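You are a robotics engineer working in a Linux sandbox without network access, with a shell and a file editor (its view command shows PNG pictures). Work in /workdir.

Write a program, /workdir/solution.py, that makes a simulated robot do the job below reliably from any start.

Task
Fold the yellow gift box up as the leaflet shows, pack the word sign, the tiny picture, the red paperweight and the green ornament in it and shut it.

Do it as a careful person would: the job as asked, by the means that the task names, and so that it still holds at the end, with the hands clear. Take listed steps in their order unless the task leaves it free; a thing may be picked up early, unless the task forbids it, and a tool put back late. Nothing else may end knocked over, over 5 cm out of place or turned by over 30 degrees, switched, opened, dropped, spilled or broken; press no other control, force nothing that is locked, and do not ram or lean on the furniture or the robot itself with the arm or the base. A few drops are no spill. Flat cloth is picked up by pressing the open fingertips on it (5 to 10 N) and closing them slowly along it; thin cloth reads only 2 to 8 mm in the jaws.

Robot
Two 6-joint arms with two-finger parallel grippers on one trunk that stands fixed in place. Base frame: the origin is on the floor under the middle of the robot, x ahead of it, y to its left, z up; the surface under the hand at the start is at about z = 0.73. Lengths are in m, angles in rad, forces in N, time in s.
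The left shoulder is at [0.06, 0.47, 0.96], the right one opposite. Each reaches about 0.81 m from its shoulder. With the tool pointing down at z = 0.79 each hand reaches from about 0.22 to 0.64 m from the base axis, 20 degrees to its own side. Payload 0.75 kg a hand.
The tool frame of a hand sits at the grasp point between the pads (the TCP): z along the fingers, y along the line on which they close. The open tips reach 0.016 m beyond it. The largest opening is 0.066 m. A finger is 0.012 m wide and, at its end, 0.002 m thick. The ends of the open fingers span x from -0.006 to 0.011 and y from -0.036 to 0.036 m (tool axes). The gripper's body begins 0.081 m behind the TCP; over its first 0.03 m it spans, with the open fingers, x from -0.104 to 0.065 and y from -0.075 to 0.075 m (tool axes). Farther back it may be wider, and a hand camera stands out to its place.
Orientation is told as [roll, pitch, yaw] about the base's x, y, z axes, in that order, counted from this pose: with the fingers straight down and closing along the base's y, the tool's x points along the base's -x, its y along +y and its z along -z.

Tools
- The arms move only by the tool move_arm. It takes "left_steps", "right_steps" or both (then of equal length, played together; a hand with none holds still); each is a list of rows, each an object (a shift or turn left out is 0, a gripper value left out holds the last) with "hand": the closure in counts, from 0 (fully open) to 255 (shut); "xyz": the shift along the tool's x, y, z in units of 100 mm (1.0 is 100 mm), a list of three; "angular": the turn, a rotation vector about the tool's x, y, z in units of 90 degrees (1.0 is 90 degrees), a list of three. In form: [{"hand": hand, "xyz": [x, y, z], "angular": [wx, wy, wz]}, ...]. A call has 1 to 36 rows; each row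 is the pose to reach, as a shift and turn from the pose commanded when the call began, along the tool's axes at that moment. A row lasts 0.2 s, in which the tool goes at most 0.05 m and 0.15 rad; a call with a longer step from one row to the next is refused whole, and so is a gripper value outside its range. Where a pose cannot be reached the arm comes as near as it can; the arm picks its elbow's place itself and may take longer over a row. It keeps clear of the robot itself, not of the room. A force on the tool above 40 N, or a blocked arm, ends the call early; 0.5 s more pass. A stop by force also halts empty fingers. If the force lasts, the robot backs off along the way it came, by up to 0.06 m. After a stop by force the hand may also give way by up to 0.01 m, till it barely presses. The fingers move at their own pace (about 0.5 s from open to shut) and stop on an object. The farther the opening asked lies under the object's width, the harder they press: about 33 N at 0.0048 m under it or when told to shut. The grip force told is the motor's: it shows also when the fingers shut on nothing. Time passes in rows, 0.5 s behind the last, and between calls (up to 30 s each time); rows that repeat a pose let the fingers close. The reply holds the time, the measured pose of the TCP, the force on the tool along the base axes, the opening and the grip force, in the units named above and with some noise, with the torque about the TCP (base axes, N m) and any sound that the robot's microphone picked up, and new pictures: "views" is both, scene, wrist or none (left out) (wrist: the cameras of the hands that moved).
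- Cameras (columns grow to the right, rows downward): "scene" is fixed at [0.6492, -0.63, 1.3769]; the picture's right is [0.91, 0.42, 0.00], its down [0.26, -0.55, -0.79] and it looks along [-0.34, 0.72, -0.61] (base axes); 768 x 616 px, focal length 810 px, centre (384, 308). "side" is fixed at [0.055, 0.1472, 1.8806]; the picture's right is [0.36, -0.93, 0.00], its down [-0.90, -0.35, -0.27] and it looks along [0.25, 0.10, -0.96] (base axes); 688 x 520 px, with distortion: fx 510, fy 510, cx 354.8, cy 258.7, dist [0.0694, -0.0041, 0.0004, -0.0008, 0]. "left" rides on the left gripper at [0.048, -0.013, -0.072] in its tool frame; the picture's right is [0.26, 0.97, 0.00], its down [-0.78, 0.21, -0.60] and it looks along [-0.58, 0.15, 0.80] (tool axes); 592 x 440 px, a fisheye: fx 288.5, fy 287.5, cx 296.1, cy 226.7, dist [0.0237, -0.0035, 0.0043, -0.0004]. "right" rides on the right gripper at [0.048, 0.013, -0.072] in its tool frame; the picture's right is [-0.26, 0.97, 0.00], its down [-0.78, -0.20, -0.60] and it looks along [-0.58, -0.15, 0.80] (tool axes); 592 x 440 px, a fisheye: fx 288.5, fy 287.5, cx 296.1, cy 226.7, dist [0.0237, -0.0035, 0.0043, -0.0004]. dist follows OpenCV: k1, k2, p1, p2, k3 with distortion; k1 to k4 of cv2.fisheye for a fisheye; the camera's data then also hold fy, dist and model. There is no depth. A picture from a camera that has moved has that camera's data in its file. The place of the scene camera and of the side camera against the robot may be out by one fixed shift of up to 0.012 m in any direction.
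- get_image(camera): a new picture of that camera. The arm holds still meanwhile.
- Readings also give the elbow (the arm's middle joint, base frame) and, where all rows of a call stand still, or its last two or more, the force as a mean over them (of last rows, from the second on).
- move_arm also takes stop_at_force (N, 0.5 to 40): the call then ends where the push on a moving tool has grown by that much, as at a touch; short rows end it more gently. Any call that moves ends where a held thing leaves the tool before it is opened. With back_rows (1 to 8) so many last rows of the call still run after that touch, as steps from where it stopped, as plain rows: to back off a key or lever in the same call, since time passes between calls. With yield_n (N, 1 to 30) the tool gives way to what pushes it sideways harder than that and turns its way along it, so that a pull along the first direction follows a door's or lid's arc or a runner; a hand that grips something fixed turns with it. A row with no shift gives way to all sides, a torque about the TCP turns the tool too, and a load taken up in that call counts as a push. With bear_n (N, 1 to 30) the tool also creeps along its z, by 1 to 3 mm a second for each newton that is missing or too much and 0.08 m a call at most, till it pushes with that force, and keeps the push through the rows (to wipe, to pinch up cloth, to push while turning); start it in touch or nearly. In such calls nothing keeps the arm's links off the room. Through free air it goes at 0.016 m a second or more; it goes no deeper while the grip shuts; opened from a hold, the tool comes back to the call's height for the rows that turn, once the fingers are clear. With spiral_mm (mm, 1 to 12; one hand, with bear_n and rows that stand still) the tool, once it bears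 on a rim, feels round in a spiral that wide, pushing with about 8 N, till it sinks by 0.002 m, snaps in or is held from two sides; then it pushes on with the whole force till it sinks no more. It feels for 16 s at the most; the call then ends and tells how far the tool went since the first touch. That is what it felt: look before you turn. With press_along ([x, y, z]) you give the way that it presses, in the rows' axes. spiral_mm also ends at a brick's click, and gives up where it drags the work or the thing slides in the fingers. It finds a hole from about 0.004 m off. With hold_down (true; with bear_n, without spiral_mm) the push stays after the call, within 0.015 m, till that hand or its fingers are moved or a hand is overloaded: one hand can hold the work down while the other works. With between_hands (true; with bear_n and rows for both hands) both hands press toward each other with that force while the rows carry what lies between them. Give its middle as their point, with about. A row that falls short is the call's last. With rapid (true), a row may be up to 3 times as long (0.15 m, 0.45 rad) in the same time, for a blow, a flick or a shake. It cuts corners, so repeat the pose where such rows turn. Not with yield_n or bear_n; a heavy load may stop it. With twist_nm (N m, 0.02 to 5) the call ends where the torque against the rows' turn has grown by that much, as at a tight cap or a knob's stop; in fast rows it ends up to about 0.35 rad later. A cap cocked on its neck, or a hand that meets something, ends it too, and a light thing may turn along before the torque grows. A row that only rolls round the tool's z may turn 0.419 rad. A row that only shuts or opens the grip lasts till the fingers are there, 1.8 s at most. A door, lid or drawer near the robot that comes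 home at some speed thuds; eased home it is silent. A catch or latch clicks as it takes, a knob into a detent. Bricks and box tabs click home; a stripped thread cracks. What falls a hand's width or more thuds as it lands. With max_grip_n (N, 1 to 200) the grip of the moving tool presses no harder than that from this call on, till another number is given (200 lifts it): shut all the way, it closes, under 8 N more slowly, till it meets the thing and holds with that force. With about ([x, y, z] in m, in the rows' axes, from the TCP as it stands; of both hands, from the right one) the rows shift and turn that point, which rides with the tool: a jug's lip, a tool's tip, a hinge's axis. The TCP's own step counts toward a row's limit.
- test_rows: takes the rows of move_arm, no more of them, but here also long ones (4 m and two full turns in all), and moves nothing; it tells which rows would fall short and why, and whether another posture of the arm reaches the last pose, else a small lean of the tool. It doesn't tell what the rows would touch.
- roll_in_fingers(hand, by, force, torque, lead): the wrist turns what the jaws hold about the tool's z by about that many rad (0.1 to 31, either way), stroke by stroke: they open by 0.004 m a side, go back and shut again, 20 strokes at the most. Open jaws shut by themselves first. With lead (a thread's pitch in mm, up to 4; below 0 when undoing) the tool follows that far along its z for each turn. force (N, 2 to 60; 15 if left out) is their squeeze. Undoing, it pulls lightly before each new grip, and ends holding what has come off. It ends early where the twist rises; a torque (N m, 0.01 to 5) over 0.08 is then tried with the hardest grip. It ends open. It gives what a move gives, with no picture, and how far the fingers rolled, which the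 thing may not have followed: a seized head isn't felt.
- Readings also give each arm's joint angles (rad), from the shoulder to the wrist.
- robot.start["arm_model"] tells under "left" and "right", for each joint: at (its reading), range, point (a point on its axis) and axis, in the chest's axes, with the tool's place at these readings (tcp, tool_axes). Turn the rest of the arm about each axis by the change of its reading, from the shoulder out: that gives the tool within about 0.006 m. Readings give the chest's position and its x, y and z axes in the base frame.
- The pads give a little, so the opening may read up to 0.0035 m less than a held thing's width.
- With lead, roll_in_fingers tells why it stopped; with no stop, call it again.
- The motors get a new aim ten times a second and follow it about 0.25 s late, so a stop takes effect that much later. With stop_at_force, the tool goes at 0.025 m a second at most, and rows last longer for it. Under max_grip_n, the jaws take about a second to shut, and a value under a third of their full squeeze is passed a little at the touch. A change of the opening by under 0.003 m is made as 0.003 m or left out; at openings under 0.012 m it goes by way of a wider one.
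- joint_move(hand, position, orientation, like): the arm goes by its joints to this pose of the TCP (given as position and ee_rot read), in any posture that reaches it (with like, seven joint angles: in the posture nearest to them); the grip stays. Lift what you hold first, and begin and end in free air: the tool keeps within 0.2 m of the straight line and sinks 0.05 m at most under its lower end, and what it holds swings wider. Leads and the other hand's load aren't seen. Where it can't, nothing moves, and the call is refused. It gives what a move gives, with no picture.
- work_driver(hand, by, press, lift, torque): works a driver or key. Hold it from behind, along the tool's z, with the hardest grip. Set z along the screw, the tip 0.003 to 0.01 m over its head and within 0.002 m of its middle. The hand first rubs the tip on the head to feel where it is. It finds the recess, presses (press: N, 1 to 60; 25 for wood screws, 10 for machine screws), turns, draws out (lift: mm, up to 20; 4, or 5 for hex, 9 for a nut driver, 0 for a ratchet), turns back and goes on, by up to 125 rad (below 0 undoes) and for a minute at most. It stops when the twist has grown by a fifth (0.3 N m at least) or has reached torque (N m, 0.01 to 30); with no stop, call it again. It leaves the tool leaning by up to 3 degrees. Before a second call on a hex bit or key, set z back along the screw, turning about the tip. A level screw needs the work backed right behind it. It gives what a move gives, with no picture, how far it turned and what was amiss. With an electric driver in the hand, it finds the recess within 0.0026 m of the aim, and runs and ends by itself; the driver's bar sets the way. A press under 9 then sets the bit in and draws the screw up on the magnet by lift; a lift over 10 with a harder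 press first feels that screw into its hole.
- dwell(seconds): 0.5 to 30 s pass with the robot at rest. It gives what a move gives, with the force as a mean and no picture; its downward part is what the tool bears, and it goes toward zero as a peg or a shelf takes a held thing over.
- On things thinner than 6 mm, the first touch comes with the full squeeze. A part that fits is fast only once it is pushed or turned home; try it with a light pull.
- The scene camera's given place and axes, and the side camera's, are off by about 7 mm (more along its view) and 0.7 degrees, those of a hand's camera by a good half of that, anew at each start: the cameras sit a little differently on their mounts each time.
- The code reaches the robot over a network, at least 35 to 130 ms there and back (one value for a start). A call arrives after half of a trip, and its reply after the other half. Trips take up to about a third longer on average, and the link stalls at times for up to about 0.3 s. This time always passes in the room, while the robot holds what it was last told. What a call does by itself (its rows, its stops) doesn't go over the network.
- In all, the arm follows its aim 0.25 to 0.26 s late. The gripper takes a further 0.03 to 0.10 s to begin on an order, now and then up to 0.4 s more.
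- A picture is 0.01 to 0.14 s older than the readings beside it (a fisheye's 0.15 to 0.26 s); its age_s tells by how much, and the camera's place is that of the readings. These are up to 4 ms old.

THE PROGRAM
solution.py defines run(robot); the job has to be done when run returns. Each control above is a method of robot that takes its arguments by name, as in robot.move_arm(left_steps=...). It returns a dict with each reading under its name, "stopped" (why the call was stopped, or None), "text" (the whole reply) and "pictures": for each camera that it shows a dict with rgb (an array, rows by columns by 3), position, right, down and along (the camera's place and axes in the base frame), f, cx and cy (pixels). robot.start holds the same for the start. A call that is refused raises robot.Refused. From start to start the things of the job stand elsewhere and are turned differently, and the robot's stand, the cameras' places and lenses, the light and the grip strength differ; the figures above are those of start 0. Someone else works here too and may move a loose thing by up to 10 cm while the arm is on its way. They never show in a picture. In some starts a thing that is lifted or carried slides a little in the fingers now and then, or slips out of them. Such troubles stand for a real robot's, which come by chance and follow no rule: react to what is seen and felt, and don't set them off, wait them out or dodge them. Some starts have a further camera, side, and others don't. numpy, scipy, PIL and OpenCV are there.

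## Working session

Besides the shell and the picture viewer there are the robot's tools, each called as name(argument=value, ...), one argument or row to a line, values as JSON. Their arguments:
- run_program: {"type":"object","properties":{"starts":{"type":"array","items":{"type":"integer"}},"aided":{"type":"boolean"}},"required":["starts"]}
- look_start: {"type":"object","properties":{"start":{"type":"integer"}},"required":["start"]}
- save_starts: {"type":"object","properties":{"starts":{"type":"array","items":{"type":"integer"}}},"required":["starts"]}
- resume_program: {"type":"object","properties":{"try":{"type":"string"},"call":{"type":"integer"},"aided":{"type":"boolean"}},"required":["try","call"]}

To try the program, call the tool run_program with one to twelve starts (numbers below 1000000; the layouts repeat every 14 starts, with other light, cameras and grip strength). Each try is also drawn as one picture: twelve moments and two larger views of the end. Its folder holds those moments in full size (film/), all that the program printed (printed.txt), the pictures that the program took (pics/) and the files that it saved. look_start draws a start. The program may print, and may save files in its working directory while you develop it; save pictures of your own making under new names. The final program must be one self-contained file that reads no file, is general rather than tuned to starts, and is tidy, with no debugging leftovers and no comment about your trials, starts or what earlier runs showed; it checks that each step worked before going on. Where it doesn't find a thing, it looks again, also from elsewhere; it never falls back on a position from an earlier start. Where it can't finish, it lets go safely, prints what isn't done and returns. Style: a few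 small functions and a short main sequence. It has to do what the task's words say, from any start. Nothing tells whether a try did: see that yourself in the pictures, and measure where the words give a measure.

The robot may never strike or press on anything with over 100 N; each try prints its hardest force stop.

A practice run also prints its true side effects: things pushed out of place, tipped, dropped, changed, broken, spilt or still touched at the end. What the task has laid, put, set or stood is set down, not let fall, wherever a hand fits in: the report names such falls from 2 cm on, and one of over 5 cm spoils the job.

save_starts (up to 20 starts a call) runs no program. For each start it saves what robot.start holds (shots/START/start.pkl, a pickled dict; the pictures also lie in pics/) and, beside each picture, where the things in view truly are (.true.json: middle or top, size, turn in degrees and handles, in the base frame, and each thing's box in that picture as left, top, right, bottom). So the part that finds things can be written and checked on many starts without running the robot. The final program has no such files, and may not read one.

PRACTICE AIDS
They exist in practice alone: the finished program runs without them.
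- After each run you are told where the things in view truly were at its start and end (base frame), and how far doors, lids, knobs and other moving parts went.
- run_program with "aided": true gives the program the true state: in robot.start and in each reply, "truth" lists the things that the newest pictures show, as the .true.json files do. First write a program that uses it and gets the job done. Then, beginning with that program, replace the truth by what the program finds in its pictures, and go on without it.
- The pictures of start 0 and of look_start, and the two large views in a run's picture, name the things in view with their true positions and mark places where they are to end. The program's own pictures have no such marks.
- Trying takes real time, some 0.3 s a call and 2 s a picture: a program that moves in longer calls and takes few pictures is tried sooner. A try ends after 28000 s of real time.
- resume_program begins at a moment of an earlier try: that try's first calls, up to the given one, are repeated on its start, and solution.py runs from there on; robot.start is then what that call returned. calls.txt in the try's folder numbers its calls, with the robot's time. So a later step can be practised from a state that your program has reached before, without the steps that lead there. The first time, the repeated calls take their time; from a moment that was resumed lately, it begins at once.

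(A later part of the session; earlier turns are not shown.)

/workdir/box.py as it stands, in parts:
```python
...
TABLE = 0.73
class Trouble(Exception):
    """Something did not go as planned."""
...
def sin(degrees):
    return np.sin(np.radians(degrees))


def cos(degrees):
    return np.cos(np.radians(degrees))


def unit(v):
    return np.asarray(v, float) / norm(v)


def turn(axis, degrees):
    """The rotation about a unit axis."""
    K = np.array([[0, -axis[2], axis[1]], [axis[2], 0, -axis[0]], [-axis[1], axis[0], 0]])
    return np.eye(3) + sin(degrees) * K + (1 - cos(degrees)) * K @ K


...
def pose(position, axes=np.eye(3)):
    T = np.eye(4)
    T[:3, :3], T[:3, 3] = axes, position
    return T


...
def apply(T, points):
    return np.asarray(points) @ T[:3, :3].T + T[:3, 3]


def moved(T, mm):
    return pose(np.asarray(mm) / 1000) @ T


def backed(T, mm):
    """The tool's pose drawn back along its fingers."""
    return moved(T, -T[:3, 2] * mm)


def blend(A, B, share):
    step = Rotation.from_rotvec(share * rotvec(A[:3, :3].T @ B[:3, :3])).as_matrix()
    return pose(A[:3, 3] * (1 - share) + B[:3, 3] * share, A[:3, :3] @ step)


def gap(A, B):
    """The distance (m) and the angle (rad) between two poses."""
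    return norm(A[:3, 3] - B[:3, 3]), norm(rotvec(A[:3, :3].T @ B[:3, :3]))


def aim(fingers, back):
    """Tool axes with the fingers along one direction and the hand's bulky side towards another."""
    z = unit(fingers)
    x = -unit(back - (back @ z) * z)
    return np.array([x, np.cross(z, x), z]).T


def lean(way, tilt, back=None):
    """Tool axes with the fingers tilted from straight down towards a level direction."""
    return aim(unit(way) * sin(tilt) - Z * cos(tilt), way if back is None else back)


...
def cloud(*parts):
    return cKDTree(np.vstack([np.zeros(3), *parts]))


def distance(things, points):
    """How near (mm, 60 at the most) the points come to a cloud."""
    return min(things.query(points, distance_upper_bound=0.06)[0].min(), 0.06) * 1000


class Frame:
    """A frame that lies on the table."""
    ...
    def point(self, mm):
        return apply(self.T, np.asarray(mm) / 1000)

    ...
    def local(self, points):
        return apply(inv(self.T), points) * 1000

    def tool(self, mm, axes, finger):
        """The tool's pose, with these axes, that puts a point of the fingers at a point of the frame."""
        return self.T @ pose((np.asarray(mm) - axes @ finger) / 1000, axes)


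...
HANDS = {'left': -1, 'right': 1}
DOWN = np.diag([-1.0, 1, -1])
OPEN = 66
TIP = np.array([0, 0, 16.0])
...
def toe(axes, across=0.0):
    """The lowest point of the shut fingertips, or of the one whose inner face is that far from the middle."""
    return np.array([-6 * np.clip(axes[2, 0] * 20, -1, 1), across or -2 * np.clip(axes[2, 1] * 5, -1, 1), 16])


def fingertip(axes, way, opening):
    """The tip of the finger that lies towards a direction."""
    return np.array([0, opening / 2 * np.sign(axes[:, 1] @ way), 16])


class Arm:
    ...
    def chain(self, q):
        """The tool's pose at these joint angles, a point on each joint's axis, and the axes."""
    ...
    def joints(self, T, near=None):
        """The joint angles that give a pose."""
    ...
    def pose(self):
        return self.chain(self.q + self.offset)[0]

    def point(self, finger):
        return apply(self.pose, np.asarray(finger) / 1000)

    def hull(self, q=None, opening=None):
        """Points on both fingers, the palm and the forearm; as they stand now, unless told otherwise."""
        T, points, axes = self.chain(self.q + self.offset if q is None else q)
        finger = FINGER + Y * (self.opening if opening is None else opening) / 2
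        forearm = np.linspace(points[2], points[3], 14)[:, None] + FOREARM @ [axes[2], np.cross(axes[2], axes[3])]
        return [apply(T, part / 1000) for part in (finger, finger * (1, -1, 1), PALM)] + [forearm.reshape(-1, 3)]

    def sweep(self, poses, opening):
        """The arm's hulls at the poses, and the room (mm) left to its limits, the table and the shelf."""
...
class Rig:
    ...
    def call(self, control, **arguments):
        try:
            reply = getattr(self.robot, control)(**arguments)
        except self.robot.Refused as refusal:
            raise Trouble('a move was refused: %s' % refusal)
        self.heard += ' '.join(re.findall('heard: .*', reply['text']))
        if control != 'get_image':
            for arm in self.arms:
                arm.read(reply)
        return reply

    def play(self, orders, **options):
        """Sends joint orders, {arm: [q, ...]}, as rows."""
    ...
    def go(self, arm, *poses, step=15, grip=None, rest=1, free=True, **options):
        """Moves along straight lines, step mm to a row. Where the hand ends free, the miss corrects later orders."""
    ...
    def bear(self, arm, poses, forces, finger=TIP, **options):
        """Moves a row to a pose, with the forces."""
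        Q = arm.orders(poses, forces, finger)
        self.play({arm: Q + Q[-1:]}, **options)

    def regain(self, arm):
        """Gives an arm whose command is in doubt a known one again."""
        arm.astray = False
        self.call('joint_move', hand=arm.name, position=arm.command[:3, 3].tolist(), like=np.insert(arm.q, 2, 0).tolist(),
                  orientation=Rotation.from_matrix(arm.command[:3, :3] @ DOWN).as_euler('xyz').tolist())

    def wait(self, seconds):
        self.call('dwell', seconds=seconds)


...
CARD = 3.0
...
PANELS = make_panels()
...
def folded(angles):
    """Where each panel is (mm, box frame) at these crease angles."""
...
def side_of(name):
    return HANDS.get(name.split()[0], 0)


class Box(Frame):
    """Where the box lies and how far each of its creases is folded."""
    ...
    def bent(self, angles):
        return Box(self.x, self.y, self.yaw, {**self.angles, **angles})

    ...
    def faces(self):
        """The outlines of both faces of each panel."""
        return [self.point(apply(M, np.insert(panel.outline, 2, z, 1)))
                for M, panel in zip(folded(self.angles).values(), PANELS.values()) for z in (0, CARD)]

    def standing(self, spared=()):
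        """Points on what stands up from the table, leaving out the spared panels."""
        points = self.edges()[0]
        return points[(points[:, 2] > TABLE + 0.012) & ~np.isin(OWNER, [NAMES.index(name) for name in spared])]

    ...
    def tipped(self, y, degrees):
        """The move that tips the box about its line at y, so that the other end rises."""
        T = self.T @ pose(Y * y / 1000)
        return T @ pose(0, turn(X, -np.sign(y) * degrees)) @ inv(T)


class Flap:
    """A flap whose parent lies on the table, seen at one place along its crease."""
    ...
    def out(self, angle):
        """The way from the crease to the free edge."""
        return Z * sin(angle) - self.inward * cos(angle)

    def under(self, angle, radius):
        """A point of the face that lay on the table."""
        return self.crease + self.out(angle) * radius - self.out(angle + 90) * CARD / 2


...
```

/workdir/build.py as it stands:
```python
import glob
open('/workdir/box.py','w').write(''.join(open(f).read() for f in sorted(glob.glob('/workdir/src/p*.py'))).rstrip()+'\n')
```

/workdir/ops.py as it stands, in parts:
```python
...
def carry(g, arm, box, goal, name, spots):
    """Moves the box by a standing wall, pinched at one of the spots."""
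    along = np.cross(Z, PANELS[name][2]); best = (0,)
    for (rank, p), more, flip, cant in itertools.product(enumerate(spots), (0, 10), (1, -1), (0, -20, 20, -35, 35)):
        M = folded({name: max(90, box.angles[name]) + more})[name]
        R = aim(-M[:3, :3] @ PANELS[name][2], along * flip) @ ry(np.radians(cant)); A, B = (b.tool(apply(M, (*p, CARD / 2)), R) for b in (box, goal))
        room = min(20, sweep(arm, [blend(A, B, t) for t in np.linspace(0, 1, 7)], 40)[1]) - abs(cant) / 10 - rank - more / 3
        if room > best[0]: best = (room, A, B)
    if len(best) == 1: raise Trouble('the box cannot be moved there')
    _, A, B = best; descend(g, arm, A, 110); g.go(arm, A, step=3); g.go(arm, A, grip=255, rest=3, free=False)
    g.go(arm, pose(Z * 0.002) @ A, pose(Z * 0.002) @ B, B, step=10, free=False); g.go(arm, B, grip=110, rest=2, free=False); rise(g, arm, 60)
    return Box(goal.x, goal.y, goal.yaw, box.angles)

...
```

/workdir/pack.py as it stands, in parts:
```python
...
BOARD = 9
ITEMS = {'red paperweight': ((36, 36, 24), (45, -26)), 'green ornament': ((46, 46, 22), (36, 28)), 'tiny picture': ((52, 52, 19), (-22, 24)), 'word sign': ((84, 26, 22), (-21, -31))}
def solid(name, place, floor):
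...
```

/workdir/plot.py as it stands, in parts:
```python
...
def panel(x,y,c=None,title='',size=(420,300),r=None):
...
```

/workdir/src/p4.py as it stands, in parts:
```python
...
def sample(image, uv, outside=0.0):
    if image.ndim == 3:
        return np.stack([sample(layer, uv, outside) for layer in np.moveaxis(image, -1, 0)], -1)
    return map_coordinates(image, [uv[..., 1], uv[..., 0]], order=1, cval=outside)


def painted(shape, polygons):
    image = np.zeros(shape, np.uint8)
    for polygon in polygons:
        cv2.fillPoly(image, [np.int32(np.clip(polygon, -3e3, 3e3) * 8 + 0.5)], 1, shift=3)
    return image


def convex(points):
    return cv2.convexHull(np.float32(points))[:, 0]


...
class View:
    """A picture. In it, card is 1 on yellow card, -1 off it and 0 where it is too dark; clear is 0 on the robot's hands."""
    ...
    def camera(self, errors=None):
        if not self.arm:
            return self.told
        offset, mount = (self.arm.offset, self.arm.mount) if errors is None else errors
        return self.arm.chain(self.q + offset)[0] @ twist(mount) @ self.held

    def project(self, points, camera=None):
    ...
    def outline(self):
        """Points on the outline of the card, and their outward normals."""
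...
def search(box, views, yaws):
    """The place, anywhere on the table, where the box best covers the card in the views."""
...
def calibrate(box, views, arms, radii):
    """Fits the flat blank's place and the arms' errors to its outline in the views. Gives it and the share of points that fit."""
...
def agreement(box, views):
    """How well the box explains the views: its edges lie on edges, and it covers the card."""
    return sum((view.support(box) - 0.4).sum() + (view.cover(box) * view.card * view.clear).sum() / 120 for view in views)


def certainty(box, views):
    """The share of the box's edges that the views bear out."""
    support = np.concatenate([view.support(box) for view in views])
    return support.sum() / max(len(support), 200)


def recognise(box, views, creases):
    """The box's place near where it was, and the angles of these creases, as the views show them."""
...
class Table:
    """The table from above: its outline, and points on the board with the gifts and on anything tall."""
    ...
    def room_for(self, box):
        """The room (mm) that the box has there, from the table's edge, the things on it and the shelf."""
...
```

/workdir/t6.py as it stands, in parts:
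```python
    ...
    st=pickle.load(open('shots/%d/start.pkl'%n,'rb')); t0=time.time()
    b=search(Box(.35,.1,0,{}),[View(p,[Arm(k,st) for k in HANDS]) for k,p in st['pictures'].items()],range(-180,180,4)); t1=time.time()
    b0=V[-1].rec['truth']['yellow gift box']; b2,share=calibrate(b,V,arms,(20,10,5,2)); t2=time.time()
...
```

View /workdir/pics/m.png

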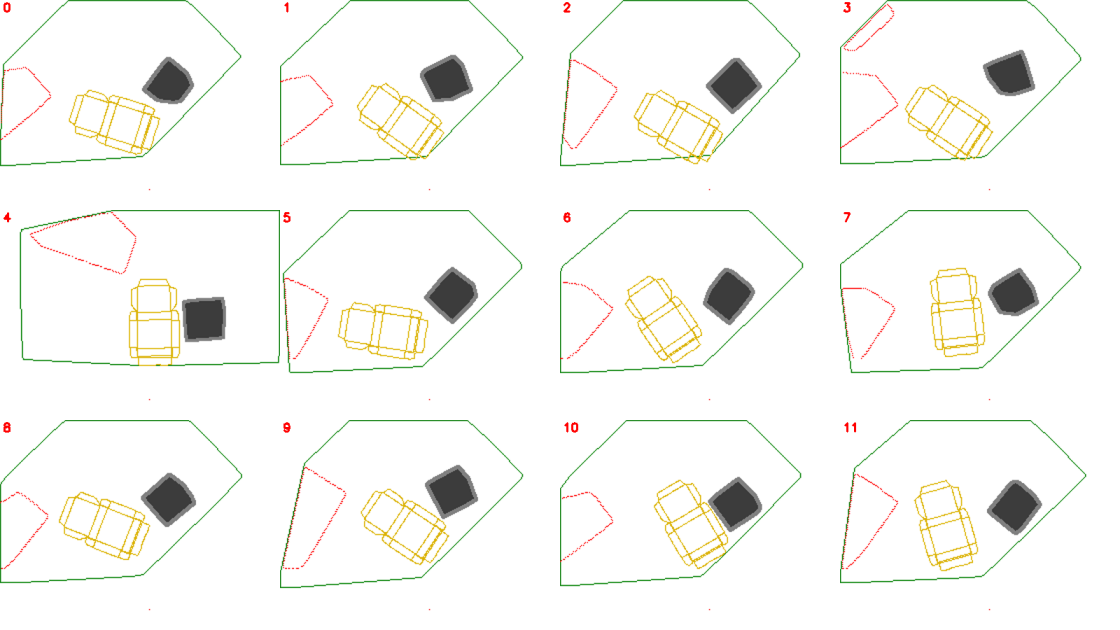

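```bash
cd /workdir; cat > src/p5.py <<'E'
# ---------------------------------------------------------------- seeing the gifts

Gift = namedtuple('Gift', 'length width height symmetry slot parts')
TONES = dict(red=(0.77, -0.09, -0.98), green=(-0.44, -0.37, -0.39), blue=(-0.18, 0.26, -0.59), white=(0.05, -0.08, -0.15),
             brown=(0.21, -0.15, -0.97), black=(-0.1, -0.13, -0.88), tan=(0.22, -0.33, -0.44), shade=(0.22, -0.31, -0.81))
BOARD = 9.0


def lump(colour, x, y, foot, top, low, high, corners=4):
    """A part of a gift: its colour and its corners, from its half sizes at the foot and at the top."""
    angles = np.arange(0.5, corners) * 360 / corners
    ring = np.c_[cos(angles), sin(angles)] / cos(180 / corners)
    return colour, np.vstack([np.insert(ring * size + (x, y), 2, z, 1) for size, z in ((foot, low), (top, high))])


GIFTS = {
    'word sign': Gift(84, 26, 22, 180, (-21, -31), [lump('brown', 0, 0, (42, 13), (42, 13), 0, 12)]
                      + [lump('white', x, 0, 9, 6.5, 12, 22) for x in (-28.5, -9.5, 9.5, 28.5)]),
    'tiny picture': Gift(52, 52, 19, 180, (-22, 24), [lump('tan', 0, 0, 26, 26, 0, 19), lump('shade', 0, 0, 21, 21, 18, 19)]
                         + [lump('white' if x == y else 'blue', x, y, 8, 6.5, 10, 16) for x, y in product((-9.5, 9.5), repeat=2)]),
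    'red paperweight': Gift(36, 36, 24, 90, (45, -26), [lump('red', 0, 0, 18, 13.5, 0, 24)]),
    'green ornament': Gift(46, 46, 22, 15, (36, 28), [lump('green', 0, 0, 23, 23, 0, 12, 24), lump('black', 0, 0, 9, 6.5, 12, 22)])}


class Place(Frame):
    """Where a gift stands, how high (mm) its foot is, and how well a picture bore that out, from 0 to 1."""

    def __init__(self, x, y, yaw=0, floor=BOARD, score=0):
        super().__init__(x, y, yaw)
        self.floor, self.score = floor, score

    def solid(self, gift):
        """Points on the edges and faces of the gift."""
        return self.point(np.vstack([np.linspace(a, b, 12) for _, corners in gift.parts for a, b in product(corners[::1 + len(corners) // 24], repeat=2)])
                          + Z * self.floor)


def stencil(gift, yaw, eye, cell, half):
    """The gift as it is seen from the eye (mm from its foot): 1 around it, and from 2 on its colours."""
    colours, labels = list(dict(gift.parts)), np.zeros((2 * half + 1,) * 2, np.uint8)
    for colour, corners in gift.parts:
        corners = corners @ turn(Z, yaw).T
        corners = eye + (corners - eye) * (15 - eye[2]) / (corners[:, 2:] - eye[2])
        labels[painted(labels.shape, [convex(corners[:, :2] / cell + half)]) > 0] = 2 + colours.index(colour)
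    return labels + ((cv2.distanceTransform(np.uint8(labels == 0), cv2.DIST_L2, 3) * cell <= 6) & (labels == 0))


def match(view, gift, near, reach, cell, yaws):
    """The place within reach (mm) of another where the gift best explains the view, and the tone around it."""
    frame, half, weights = Frame(near.x, near.y, 0), int(64 / cell), (1, 1, 0.25)
    steps = np.arange(-half - int(reach / cell), half + int(reach / cell) + 1) * cell
    grid = frame.point(np.stack(np.broadcast_arrays(steps, steps[:, None], near.floor + 15), -1))
    uv = view.project(grid)
    shown = sample(view.clear, uv) > 0.5
    tones = sample(view.tones, uv) * shown[..., None]
    image, best = np.float32(np.dstack([tones, tones ** 2 @ weights, shown])), (Place(near.x, near.y), np.zeros(3))
    expected = np.array([TONES[colour] for colour in dict(gift.parts)])[:, None, None]
    for yaw in yaws:
        labels = stencil(gift, yaw, frame.local(view.camera()[:3, 3]) - Z * near.floor, cell, half)
        sums = np.array([cv2.filter2D(image, -1, np.float32(labels == k))[half:-half, half:-half] for k in range(1, len(expected) + 2)])
        counts, whole = sums[..., 4] + 1, sums.sum(0)
        means, size = sums[..., :3] / counts[..., None], counts.sum(0)
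        plain = whole[..., :3] ** 2 @ weights / size
        explained = ((means ** 2 @ weights * counts).sum(0) - plain) / (whole[..., 3] - plain + 0.02 * size)
        off = (((means[1:] - expected) / (0.45, 0.45, 1.2)) ** 2).sum(-1).mean(0)
        score = explained * np.exp(-off / 2) * np.minimum(1, size / np.count_nonzero(labels) / 0.8)
        at = np.unravel_index(score.argmax(), score.shape)
        if score[at] > best[0].score:
            best = Place(*grid[half:, half:][at][:2], yaw, near.floor, score[at]), means[0][at]
    return best


def spot_gift(view, gift, near, reach):
    """Finds a gift within reach (mm) of a place. The tone around it tells whether it stands on card, wood or the board."""
    place, (_, blue, light) = match(view, gift, near, reach, 2, range(0, gift.symmetry, 15))
    place.floor = CARD if blue < -0.42 else 0 if light > -0.35 else BOARD
    for reach, cell, step in ((12, 1, 4), (4, 0.5, 1.5)):
        place = match(view, gift, place, reach, cell, place.yaw + step * np.arange(-2, 3))[0]
    return place


E
cat > src/p6.py <<'E'
# ---------------------------------------------------------------- moving about and looking

# Ways to look at a point: the camera's height, and the hand's tilt, swing and roll.
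SURVEY = [(0.25, 5, 0, 0), (0.18, 0, 50, 15), (0.17, 10, -50, -15), (0.16, 0, 0, 25), (0.16, 15, 20, -25), (0.16, 0, -20, 0)]
LOOKS = [(0.22, 5, 0, 0), (0.18, 28, 20, 0), (0.3, 10, -25, 0), (0.3, 20, 25, 0), (0.34, 0, 0, 0)]
Hold = namedtuple('Hold', 'worth arm pose finger hull')


def vantage(arm, target, height, tilt, swing, roll):
    """The tool's pose from which the hand's camera sees the target well."""
    outward = unit((target - arm.shoulder) * (1, 1, 0))
    R = turn(outward, roll) @ lean(turn(Z, swing) @ outward, tilt)
    ray = R @ (-sin(18), 0, cos(18))
    T = pose(target + ray * height / ray[2] - R @ (0.048, 0, -0.072), R)
    wrist = backed(T, 200)[:3, 3] - arm.shoulder
    beyond = max(0, norm(wrist[:2]) - np.sqrt(0.575 ** 2 - wrist[2] ** 2))
    return moved(T, -unit(wrist * (1, 1, 0)) * beyond * 1000)


class Job(Rig):
    """The robot, with what it knows of the box, the table and the gifts, and the hold that it has on the box."""

    def __init__(self, robot):
        super().__init__(robot)
        self.box, self.table, self.around, self.gifts, self.hold = Box(0.35, 0.1, 0, {}), None, [], {}, None

    def fly(self, arm, T, grip=None, rest=1):
        """Goes to a pose by the joints, in an arch where that keeps the hand clearer of everything."""
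        if arm.astray:
            self.regain(arm)
        things = cloud(self.box.standing(), *self.around, *self.other(arm).hull())
        start, end = arm.q + arm.offset, arm.joints(T)
        shares = np.linspace(0, 1, int(max(np.abs(end - start).max() / 0.09, gap(arm.pose, T)[0] / 0.035)) + 2)[1:]
        routes = []
        for height in (0, 40, 80, 130):
            route = [moved(arm.chain(start + (end - start) * t)[0], Z * height * min(1, 4 * t, 4 - 4 * t)) for t in shares]
            hulls, room = arm.sweep(route, arm.opening)
            if hulls is not None:
                room = min(30, room + 20, distance(things, hulls), (hulls[..., 2].min() - TABLE) * 1000)
            routes.append((room - height / 50, route))
        room, route = max(routes, key=lambda option: option[0])
        if 0 <= room < 6:
            raise Trouble('the %s hand has no free way' % arm.name)
        self.go(arm, *route, step=45, grip=grip, rest=rest)

    def park(self, arm):
        T = pose([0.3, -0.3 * arm.side, 0.98], DOWN)
        if max(gap(arm.pose, T)) > 0.05:
            self.fly(arm, T)

    def descend(self, arm, T, grip, slanting=False):
        """Comes to 5 mm short of a pose, from above or along the fingers."""
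        short = [backed(T, mm) if slanting else moved(T, Z * mm) for mm in (75, 20, 5)]
        self.fly(arm, short[0], grip)
        self.go(arm, short[1])
        self.go(arm, short[2], step=5)

    def rise(self, arm, mm=70):
        T = arm.pose
        self.go(arm, T, step=6, rest=0)
        self.go(arm, moved(T, Z * mm), step=20)

    def press(self, hold, force, against=0):
        """Presses the base down with a fingertip, and holds against what the other hand will do."""
        self.hold = hold
        self.descend(hold.arm, hold.pose, 0)
        steps = (3, 0, 0), (1, 0, 0), (0, 0.2, 0), (0, 0.5, 0), (0, 0.8, 0), (0, 1, 0), (0, 1, 0.5), (0, 1, 1)
        self.bear(hold.arm, [moved(hold.pose, Z * h) for h, _, _ in steps], [against * u - Z * force * t for _, t, u in steps], hold.finger)

    def clamp(self, arm, T, opening=46):
        """Takes card by its faces."""
        self.descend(arm, T, opening, slanting=True)
        self.go(arm, T, step=3)
        self.go(arm, T, grip=0, rest=3, free=False)
        if not 0.7 < arm.opening < 14:
            raise Trouble('the %s hand missed the card' % arm.name)

    def pinch(self, hold):
        self.hold = hold
        self.clamp(hold.arm, hold.pose)

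    def weigh_down(self, force):
        self.bear(self.hold.arm, [self.hold.pose] * 3, [-Z * force * share / 3 for share in (1, 2, 3)])

    def work(self, arm, poses, forces, finger=TIP):
        """Moves a hand against the forces, while the other one weighs the box down and holds against them."""
        other = self.hold.arm
        orders = {arm: arm.orders(poses, forces, finger),
                  other: other.orders([self.hold.pose] * len(poses), [-force * (1, 1, 0) - Z * 14 for force in forces])}
        self.play({hand: Q + Q[-1:] for hand, Q in orders.items()})

    def withdraw(self, arm):
        """Opens the jaws off any card, draws the hand back along its fingers and parks it."""
        if arm.astray:
            self.regain(arm)
        T = arm.pose
        if T[2, 3] < TABLE + 0.2:
            self.go(arm, T, grip=max(arm.opening + 8, 30) if arm.opening > 0.7 else 0, rest=2, free=False, max_grip_n=200)
            self.go(arm, max(backed(T, 70), moved(T, Z * 70), key=lambda away: arm.sweep([away], 30)[1] > 0))
        self.park(arm)

    def let_go(self):
        """Takes both hands off the box, the one that holds it last."""
        holder, self.hold = self.hold and self.hold.arm, None
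        for arm in sorted(self.arms, key=lambda arm: arm is holder):
            self.withdraw(arm)

    def snap(self, arm):
        return View(self.call('get_image', camera=arm.name)['pictures'][arm.name], self.arms, arm)

    def look(self, arm, target, *way):
        self.fly(arm, vantage(arm, target, *way), OPEN, rest=2)
        return self.snap(arm)

    def overview(self):
        """Views from the fixed cameras."""
        cameras = [name for name in self.robot.start['pictures'] if name not in HANDS]
        return [View(self.call('get_image', camera=name)['pictures'][name], self.arms) for name in cameras]

    def survey(self):
        """Finds the flat blank and what stands around it, and learns the arms' errors from views of it."""
        for _ in range(3):
            self.let_go()
            self.box, views = search(self.box, self.overview(), range(-180, 180, 4)), []
            for arm in self.arms:
                arm.offset, arm.mount = np.zeros((2, 6))
                for way in SURVEY:
                    views.append(self.look(arm, self.box.point(-Y * 30 * arm.side), *way))
                    if len(views) == 1:
                        self.box = search(self.box, views, self.box.yaw + np.arange(-12, 13, 3))
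                    radii = (40, 30, 20, 12, 6, 3, 2) if way is SURVEY[0] else (20, 10, 5, 2)
                    self.box, share = calibrate(self.box, views, self.arms[:self.arms.index(arm) + 1], radii)
                self.park(arm)
            if share > 0.85:
                self.table = Table(views, self.box)
                self.around = self.table.tall + self.table.low
                return
        raise Trouble('the flat box is not to be seen')

    def observe(self, expected={}):
        """Looks where the box is now and how far these creases are folded, from more sides if that is in doubt."""
        spot = np.mean([PANELS[name].outline.mean(0) for name in expected or ['base']], 0) / 2
        free = [arm for arm in self.arms if not self.hold or arm is not self.hold.arm]
        views = []
        for arm, way in zip(free * 5, LOOKS):
            try:
                views.append(self.look(arm, self.box.point((*spot, 20)), *way))
            except Trouble:
                continue
            if len(free) > 1:
                self.park(arm)
            if len(views) < 2:
                continue
            guesses = [self.box.bent(expected), self.box][:1 + bool(expected)]
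            if len(views) > 2:
                guesses += [search(guess, views, guess.yaw + np.arange(-60, 61, 4)) for guess in guesses]
            box = max((recognise(guess, views, list(expected)) for guess in guesses), key=lambda box: agreement(box, views))
            if certainty(box, views) > 0.62:
                self.box = box
                return
        raise Trouble('the box is not to be made out')


# ---------------------------------------------------------------- planning

Plan = namedtuple('Plan', 'worth arm choice hold')


def presses(job, box, arm, spots):
    """The ways for an arm to press the base down at one of the spots."""
    things, outward = cloud(box.standing(), *job.around), -box.local(arm.shoulder) * (1, 1, 0)
    for (rank, spot), tilt, swing, spin in product(enumerate(spots), (10, 25, 40), (0, -35, 35, -70, 70), (0, -45, 45, 90)):
        R = lean(turn(Z, swing) @ outward, tilt) @ turn(Z, spin)
        T = box.tool((*spot, CARD), R, toe(R))
        hulls, room = arm.sweep([T, moved(T, Z * 75)], 0)
        if room > 3:
            cost = rank + tilt / 15 + abs(swing) / 70 + abs(spin) / 90
            yield Hold(min(room, 25, 2 * distance(things, hulls)) - cost, arm, T, toe(R), hulls[0])


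def astride(box, name, spot, into, flip, cant=0):
    """The tool's pose with the fingertips on both faces of a panel at a spot, entered along a direction in the panel."""
    M = folded(box.angles)[name]
    return box.tool(apply(M, (*spot, CARD / 2)), M[:3, :3] @ aim(into, np.cross(into, Z) * flip) @ turn(Y, cant), TIP)


def pinches(job, box, arm, spots, moves=(np.eye(4),)):
    """The ways for an arm to pinch a wall at one of the spots, (wall, x, y), and to make these moves with it."""
    things = cloud(*job.around)
    for (rank, (name, *spot)), more, flip, cant in product(enumerate(spots), (0, 8), (1, -1), (0, -20, 20, -35, 35, -50, 50)):
        if name == 'front' and more:
            continue
        T = astride(box.bent({name: 90 if name == 'front' else 88 + more}), name, spot, -PANELS[name].way, flip, cant)
        T = moved(T, box.way(Y * 3.5 * (name == 'front')))
        hulls, room = arm.sweep([backed(T, 60)] + [move @ T for move in moves], 30)
        if room > 3:
            yield Hold(min(room, 25, 2 * distance(things, hulls)) - rank - abs(cant) / 15 - more / 3, arm, T, TIP, hulls[1])


def plan(job, options, holds, spared=()):
    """Picks an arm, one of the options (cost, choice, poses, opening) for it and a hold for the other arm, with most room."""
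    things, best = cloud(*job.around, *spared), Plan(0, None, None, None)
    for arm in job.arms:
        ways = []
        for cost, choice, poses, opening in options:
            hulls, room = arm.sweep(poses, opening)
            if room - cost > best.worth:
                ways.append((min(room, 25, 2 * distance(things, hulls)) - cost, choice, hulls))
        other = job.other(arm)
        grips = sorted(holds(other) if ways else [], key=lambda hold: -hold.worth)
        for worth, choice, hulls in sorted(ways, key=lambda way: -way[0])[:12]:
            swept = cloud(*hulls)
            for hold in grips:
                bonus = (worth + hold.worth) / 10
                if min(worth, hold.worth) + bonus <= best.worth:
                    break
                room = min(worth, hold.worth, distance(swept, hold.hull) - 12)
                if room > 0 and room + bonus > best.worth:
                    best = Plan(room + bonus, arm, choice, hold)
    return best


def route_to(job, goal):
    """Places for the box on its way to a goal, clear of the things on the table."""
    box, routes = job.box, []
    start, change = np.array([box.x, box.y, box.yaw]), np.array([goal.x - box.x, goal.y - box.y, goal.yaw - box.yaw])
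    for x, y in product((0, -0.03, 0.03), (0, 0.03, -0.03, 0.06)):
        route = [box.at(*start + change * t + np.array([x, y, 0]) * sin(180 * t)) for t in np.linspace(0, 1, 7)]
        routes.append((min(15, *map(job.table.room_for, route[1:])) - 50 * np.hypot(x, y), route))
    return max(routes, key=lambda option: option[0])[1]


def carry(job, goal):
    """Slides the box towards a goal by a wall, as far as one grip reaches."""
    box, route = job.box, route_to(job, goal)
    spots = [(name, 104 * side_of(name), y) for y in (0, 25, -25) for name in ('left side', 'right side') if box.angles[name] > 60]
    if box.angles['inner'] > 70:
        spots = [('front', x, -92) for x in (0, 30, -30)]
    for last in range(len(route), 1, -1):
        moves = [place.T @ inv(box.T) for place in route[:last]]
        holds = [hold for arm in job.arms for hold in pinches(job, box, arm, spots, moves)]
        if holds:
            break
    else:
        raise Trouble('the box cannot be moved')
    hold = max(holds, key=lambda hold: hold.worth)
    job.pinch(hold)
    job.go(hold.arm, *[moved(move @ hold.pose, Z * 2) for move in moves], moves[-1] @ hold.pose, step=10, free=False)
    job.box = route[last - 1]
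    job.let_go()
    job.observe()


def settle(job, planner, station):
    """Brings the box to a station, or the nearest place that has room for it and the hands, and gives the plan there."""
    shifts = sorted(product((0, -0.015, 0.015, -0.03), (0, 0.02, -0.02, 0.04), (0, 8, -8)), key=lambda shift: norm(np.divide(shift, (1, 1, 350))))
    goals = (job.box.at(*np.add(station, shift)) for shift in shifts)
    goal = next((goal for goal in goals if job.table.room_for(goal) > 10 and planner(goal).worth > 3), None)
    for carried in range(4 if goal else 0):
        if norm(np.divide(gap(job.box.T, goal.T), (0.012, 0.06))) < 1 + carried / 2:
            found = planner(job.box)
            if found.arm:
                return found
        carry(job, goal)
    raise Trouble('there is no place where both hands reach the box')


E
cat > src/p7.py <<'E'
# ---------------------------------------------------------------- folding the walls

# Places of the box (x, y, yaw) at which both arms can do a step.
STATIONS = {'left side': (0.329, 0.135, -47), 'right side': (0.315, 0.165, -20), 'ears': (0.37, 0.115, -25),
            'left front ear': (0.39, 0.15, -8), 'front': (0.355, 0.08, -26), 'lid': (0.328, 0.13, -18), 'pack': (0.315, 0.08, -42)}
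# The angles by which a side's edge is taken up, and the seconds that the crease gets to set after each stage.
RATCHET = (np.r_[0, 0, 0:9], 0), (np.r_[9.5:14.1:1.5], 10), (np.r_[16:21:2], 10), (np.r_[22:27:2], 5), (np.r_[29:36:3], 0)
# A fingertip's way (y, z) from under the front wall till that stands.
STAND = [(-171, 3), (-143, 3), (-140, 9), (-136, 15), (-129, 22), (-119, 27), (-107, 29), (-95, 29), (-85, 28), (-78, 27), (-73, 27), (-73, 27)]
# The leading fingertip's way while it rolls the inner wall over and down: y, z, opening, tilt, push, press.
ROLL = [(-140, 42, 60, 12, 0, 0), (-122, 52, 60, 12, 0, 0), (-106, 62, 60, 12, 1, 0), (-92, 69, 60, 12, 2, 0), (-78, 72, 60, 12, 3, 0),
        (-65, 72, 60, 12, 3, 1), (-53, 68, 60, 12, 3, 2), (-44, 61, 60, 12, 3, 3), (-38, 52, 60, 12, 2, 4), (-36, 44, 60, 12, 1, 5),
        (-36, 37, 56, 12, 0, 6), (-38, 31, 48, 12, 0, 6), (-41, 25, 40, 10, 0, 6), (-41, 19, 36, 6, 0, 5), (-40, 13, 36, 2, 0, 4),
        (-40, 8, 36, 0, 0, 4)]


def lift_edge(job, arm, flap, R, most):
    """Raises a flat flap: the closing finger finds its edge, presses on it and takes it up by friction. Gives how far."""
    box, finger = job.box, fingertip(R, -flap.inward, OPEN)
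    start = box.tool(flap.under(0, flap.length + 4), R, finger)
    job.descend(arm, start, OPEN)
    job.bear(arm, [moved(start, Z * h) for h in (3, 1, 0, -1)], [-Z * f for f in (0, 0, 1, 3)], finger)
    floor, arm.grip = box.local(arm.point(finger))[2], 0
    job.bear(arm, [moved(start, -Z)] * 10, [-Z * 3] * 10, finger, max_grip_n=4.5)
    seated, finger, arm.goal, reached = arm.opening, fingertip(R, -flap.inward, arm.opening), arm.q, 0
    error = (*box.local(arm.point(finger))[:2], floor) - flap.under(0, flap.length)
    for angles, seconds in RATCHET:
        forces = [box.way(flap.out(a + 90) * (min(a, 20) / 6 - 1.5) - flap.out(a) * min(6 + a / 4, most)) for a in angles]
        job.bear(arm, [box.tool(flap.under(a, flap.length) + error, R, finger) for a in angles], forces, finger)
        if seconds:
            job.wait(seconds)
        if seated - arm.opening > 22:
            break
        reached = angles[-1]
        slid = box.local(arm.point(fingertip(R, -flap.inward, arm.opening))) - flap.under(reached, flap.length)
        job.box = box.at(*box.point(flap.inward * (flap.inward @ slid))[:2], box.yaw)
    T = arm.pose
    job.go(arm, T, grip=OPEN, rest=2, free=False, max_grip_n=200)
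    job.go(arm, moved(T, box.way(-flap.inward * 12)), step=8)
    job.rise(arm, 40)
    return reached


def side_stroke(box, flap, R, first=0):
    """The poses and forces that push a side wall far over, and the fingertip that does it."""
    angles, finger = np.r_[7, 7, np.linspace(12, 149, 15)], fingertip(R, -flap.inward, 36)
    angles = angles[angles > first - 25]
    tips = [np.maximum(flap.under(a, flap.length) - flap.out(max(a, 72)) * min(10, 5 + a / 12), (-np.inf, -np.inf, 0.8)) for a in angles]
    forces = [flap.out(a + 90) * np.interp(a, (0, 80, 130, 152), (0, 4, 5, 10)) + flap.inward * np.interp(a, (30, 80), (6, 0)) for a in angles]
    return [box.tool(tip, R, finger) for tip in tips], [box.way(force) * (a > first) for a, force in zip(angles, forces)], finger


def plan_side(job, box, name):
    plans = []
    for end in (1, -1):
        options = []
        for (rank, (first, then)), flip in product(enumerate([(10, 30), (20, 40)]), (1, -1)):
            lifted, pushed = Flap(name, first * end), Flap(name, then * end)
            R = lean(lifted.inward, 7, Y * flip)
            up = [box.tool(lifted.under(a, lifted.length + 4), R, fingertip(R, -lifted.inward, 45)) for a in (0, 35)]
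            over = side_stroke(box, pushed, R)[0]
            options.append((rank + (end < 0), (lifted, pushed, R), up + over[::4] + over[-1:], 45))
        spots = [(x * side_of(name), y * end) for y in (-10, -20) for x in (0, -25)]
        plans.append(plan(job, options, lambda arm: presses(job, box, arm, spots)))
    return max(plans, key=lambda found: found.worth)


def fold_side(job, name):
    """Raises a side wall and holds it far over, so that it springs back to upright."""
    if max(job.box.angles[hand + ' side'] for hand in HANDS) > 60:
        _, arm, (lifted, pushed, R), hold = settle(job, lambda box: plan_side(job, box, name), STATIONS[name])
    else:
        _, arm, (lifted, pushed, R), hold = plan_side(job, job.box, name)
    job.press(hold, 22, against=job.box.way(-lifted.inward * 5))
    first, reached = job.box.angles[name], 0
    for _ in range(3):
        if first < 20 and reached < 25:
            reached = lift_edge(job, arm, lifted, R, 9 if reached < 14 else 6)
    poses, forces, finger = side_stroke(job.box, pushed, R, first)
    outward = job.box.way(-pushed.inward)
    start = moved(poses[0], outward * 8)
    job.descend(arm, start, 36)
    job.go(arm, start, step=3, free=False)
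    job.bear(arm, [blend(start, poses[0], 0.5), poses[0]] + poses, [0 * Z, forces[0] / 3] + forces, finger)
    job.wait(20)
    job.go(arm, *[moved(poses[-1], outward * 30 + Z * h) for h in (8, 78)], step=10)
    job.park(arm)
    job.let_go()


def ear_stroke(box, name, R):
    """The poses and forces that push an ear far round, low down."""
    side, first = PANELS[name].parent, box.angles[name]
    angles, gaps = np.r_[first, first, np.linspace(first, 142, 16)], np.r_[24, 12, [3] * 16]
    places = [folded({side: min(90, box.angles[side] + 4), name: a})[name] for a in angles]
    poses = [box.tool(apply(M, (97 * side_of(name), 101 * PANELS[name].way[1], -off)), R, TIP) for M, off in zip(places, gaps)]
    return poses, [box.way(M[:3, 2]) * max(a - max(first, 0), 0) / 80 for M, a in zip(places, angles)]


def plan_ear(job, box, name):
    s, end, options = side_of(name), PANELS[name].way[1], []
    for swing, tilt, spin in product((0, -20, 20, -35), (40, 30, 50), (0, 180)):
        R = lean(turn(Z, swing * s * end) @ Y * -end, tilt) @ turn(Z, spin)
        poses = ear_stroke(box, name, R)[0]
        options.append((abs(tilt - 40) / 5 + abs(swing) / 5, R, poses[::6] + poses[-1:], 0))
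    spots = [(x * s, y * end) for x, y in ((0, -20), (-35, -20), (0, -45), (-35, -45), (0, 10))]
    return plan(job, options, lambda arm: presses(job, box, arm, spots))


def fold_ear(job, name):
    _, arm, R, hold = settle(job, lambda box: plan_ear(job, box, name), STATIONS.get(name, STATIONS['ears']))
    job.press(hold, 18)
    poses, forces = ear_stroke(job.box, name, R)
    job.descend(arm, poses[0], 0, slanting=True)
    job.go(arm, poses[0], step=3)
    job.bear(arm, poses, forces)
    job.wait(15)
    job.go(arm, *poses[-2:-9:-1], step=8, rest=0)
    job.rise(arm, 50)
    job.park(arm)
    job.let_go()


def stand_stroke(box, x, R):
    return [box.tool((x, y, z), R, toe(R)) for y, z in STAND]


def roll_stroke(box, x, flip):
    axes = [lean(Y, tilt, X * flip) for _, _, _, tilt, _, _ in ROLL]
    return [box.tool((x, y, z), R, fingertip(R, Y, opening)) for (y, z, opening, *_), R in zip(ROLL, axes)]


def plan_front(job, box):
    options = []
    for x, flip, swing in product((-30, -15), (1, -1), (0, -20, 20)):
        R = lean(turn(Z, swing) @ Y, 45)
        stand, roll = stand_stroke(box, x, R), roll_stroke(box, x, flip)
        options.append((abs(swing) / 10 + (x + 30) / 5, (x, R, flip), stand[::3] + [blend(stand[-1], roll[0], 0.5)] + roll[::3], 60))
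    spots = [('left side', -104, y) for y in (20, 40)]
    return plan(job, options, lambda arm: pinches(job, box, arm, spots, [np.eye(4), box.tipped(230, 6)]))


def stand_front(job, arm, x, R):
    """Tips the box to get a finger under the front wall, and holds that wall upright so that its crease sets."""
    box, hold, poses = job.box, job.hold, stand_stroke(job.box, x, R)
    job.go(hold.arm, box.tipped(230, 6) @ hold.pose, step=5, free=False)
    job.descend(arm, poses[0], 0, slanting=True)
    job.go(arm, *poses[:2], step=5, free=False)
    job.go(hold.arm, hold.pose, step=5, free=False)
    job.weigh_down(14)
    job.work(arm, poses[2:], [box.way(Y * f) for f in np.linspace(0, 6.5, len(poses) - 2)], toe(R))
    job.wait(20)
    back = poses[-2:5:-1] + [moved(poses[-1], box.way(-Y * mm)) for mm in (55, 75)]
    job.work(arm, back, [box.way(Y * f) for f in (6, 4, 2, 1, 0, 0, 0)], toe(R))
    job.go(arm, moved(back[-1], Z * 60))


def latch_front(job, arm, x, flip):
    """Rolls the inner wall over and down, squeezes it against the front wall and rocks it till its tabs click."""
    box, poses, job.heard = job.box, roll_stroke(job.box, x, flip), ''

    def squeezing(y, tilt):
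        return box.tool((x, y, 8), lean(Y, tilt, X * flip), TIP)

    job.descend(arm, poses[0], 60)
    for T, (_, _, arm.grip, _, push, press) in zip(poses, ROLL):
        job.work(arm, [T], [box.way(Y * push - Z * press)])
    arm.grip = 0
    job.work(arm, [squeezing(y, 0) for y in (-59, -61, -62, -62)], [0 * Z] * 4)
    for tilt in (12, -2, 12, -2, 15, -4, 15, 0):
        if 'click' not in job.heard:
            job.work(arm, [squeezing(-65, tilt)] * 3, [0 * Z] * 3)
    job.work(arm, [squeezing(-66, 0)] * 3, [0 * Z] * 3)
    job.wait(5)
    job.go(arm, arm.pose, grip=36, rest=2, free=False)
    job.rise(arm, 60)


def fold_front(job, _):
    _, arm, (x, R, flip), hold = settle(job, lambda box: plan_front(job, box), STATIONS['front'])
    job.pinch(hold)
    if job.box.angles['front'] < 35:
        stand_front(job, arm, x, R)
    else:
        job.weigh_down(14)
    job.observe({'front': 53})
    if job.box.angles['front'] < 35:
        raise Trouble('the front wall did not come up')
    latch_front(job, arm, x, flip)
    job.park(arm)
    job.let_go()


E
cat > src/p9.py <<'E'
# ---------------------------------------------------------------- the job

def insist(job, step, name, least, expected):
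    """Repeats a step till the pictures show a crease folded that far. The step should leave the expected angles."""
    for tried in range(6):
        if job.box.angles[name] >= least - 2 * tried:
            return
        if tried < 5:
            try:
                step(job, name)
            except Trouble as trouble:
                print('%s: %s; trying again' % (name, trouble))
                job.let_go()
            job.observe(expected)
    raise Trouble('the crease of the %s is not folded' % name)


def fold_walls(job):
    for hand in sorted(HANDS, key=lambda hand: -plan_side(job, job.box, hand + ' side').worth):
        insist(job, fold_side, hand + ' side', 86, {hand + ' side': 92, hand + ' front ear': -35, hand + ' back ear': -35})
    for ear in ('right front ear', 'right back ear', 'left back ear', 'left front ear'):
        insist(job, fold_ear, ear, 86 if 'back' in ear else 77, {ear: 88, PANELS[ear].parent: 90})
    insist(job, fold_front, 'inner', 85, {'front': 89, 'top': 82, 'inner': 98})
E
python3 build.py && python3 -c "import box"
```

```text
(no output)
```

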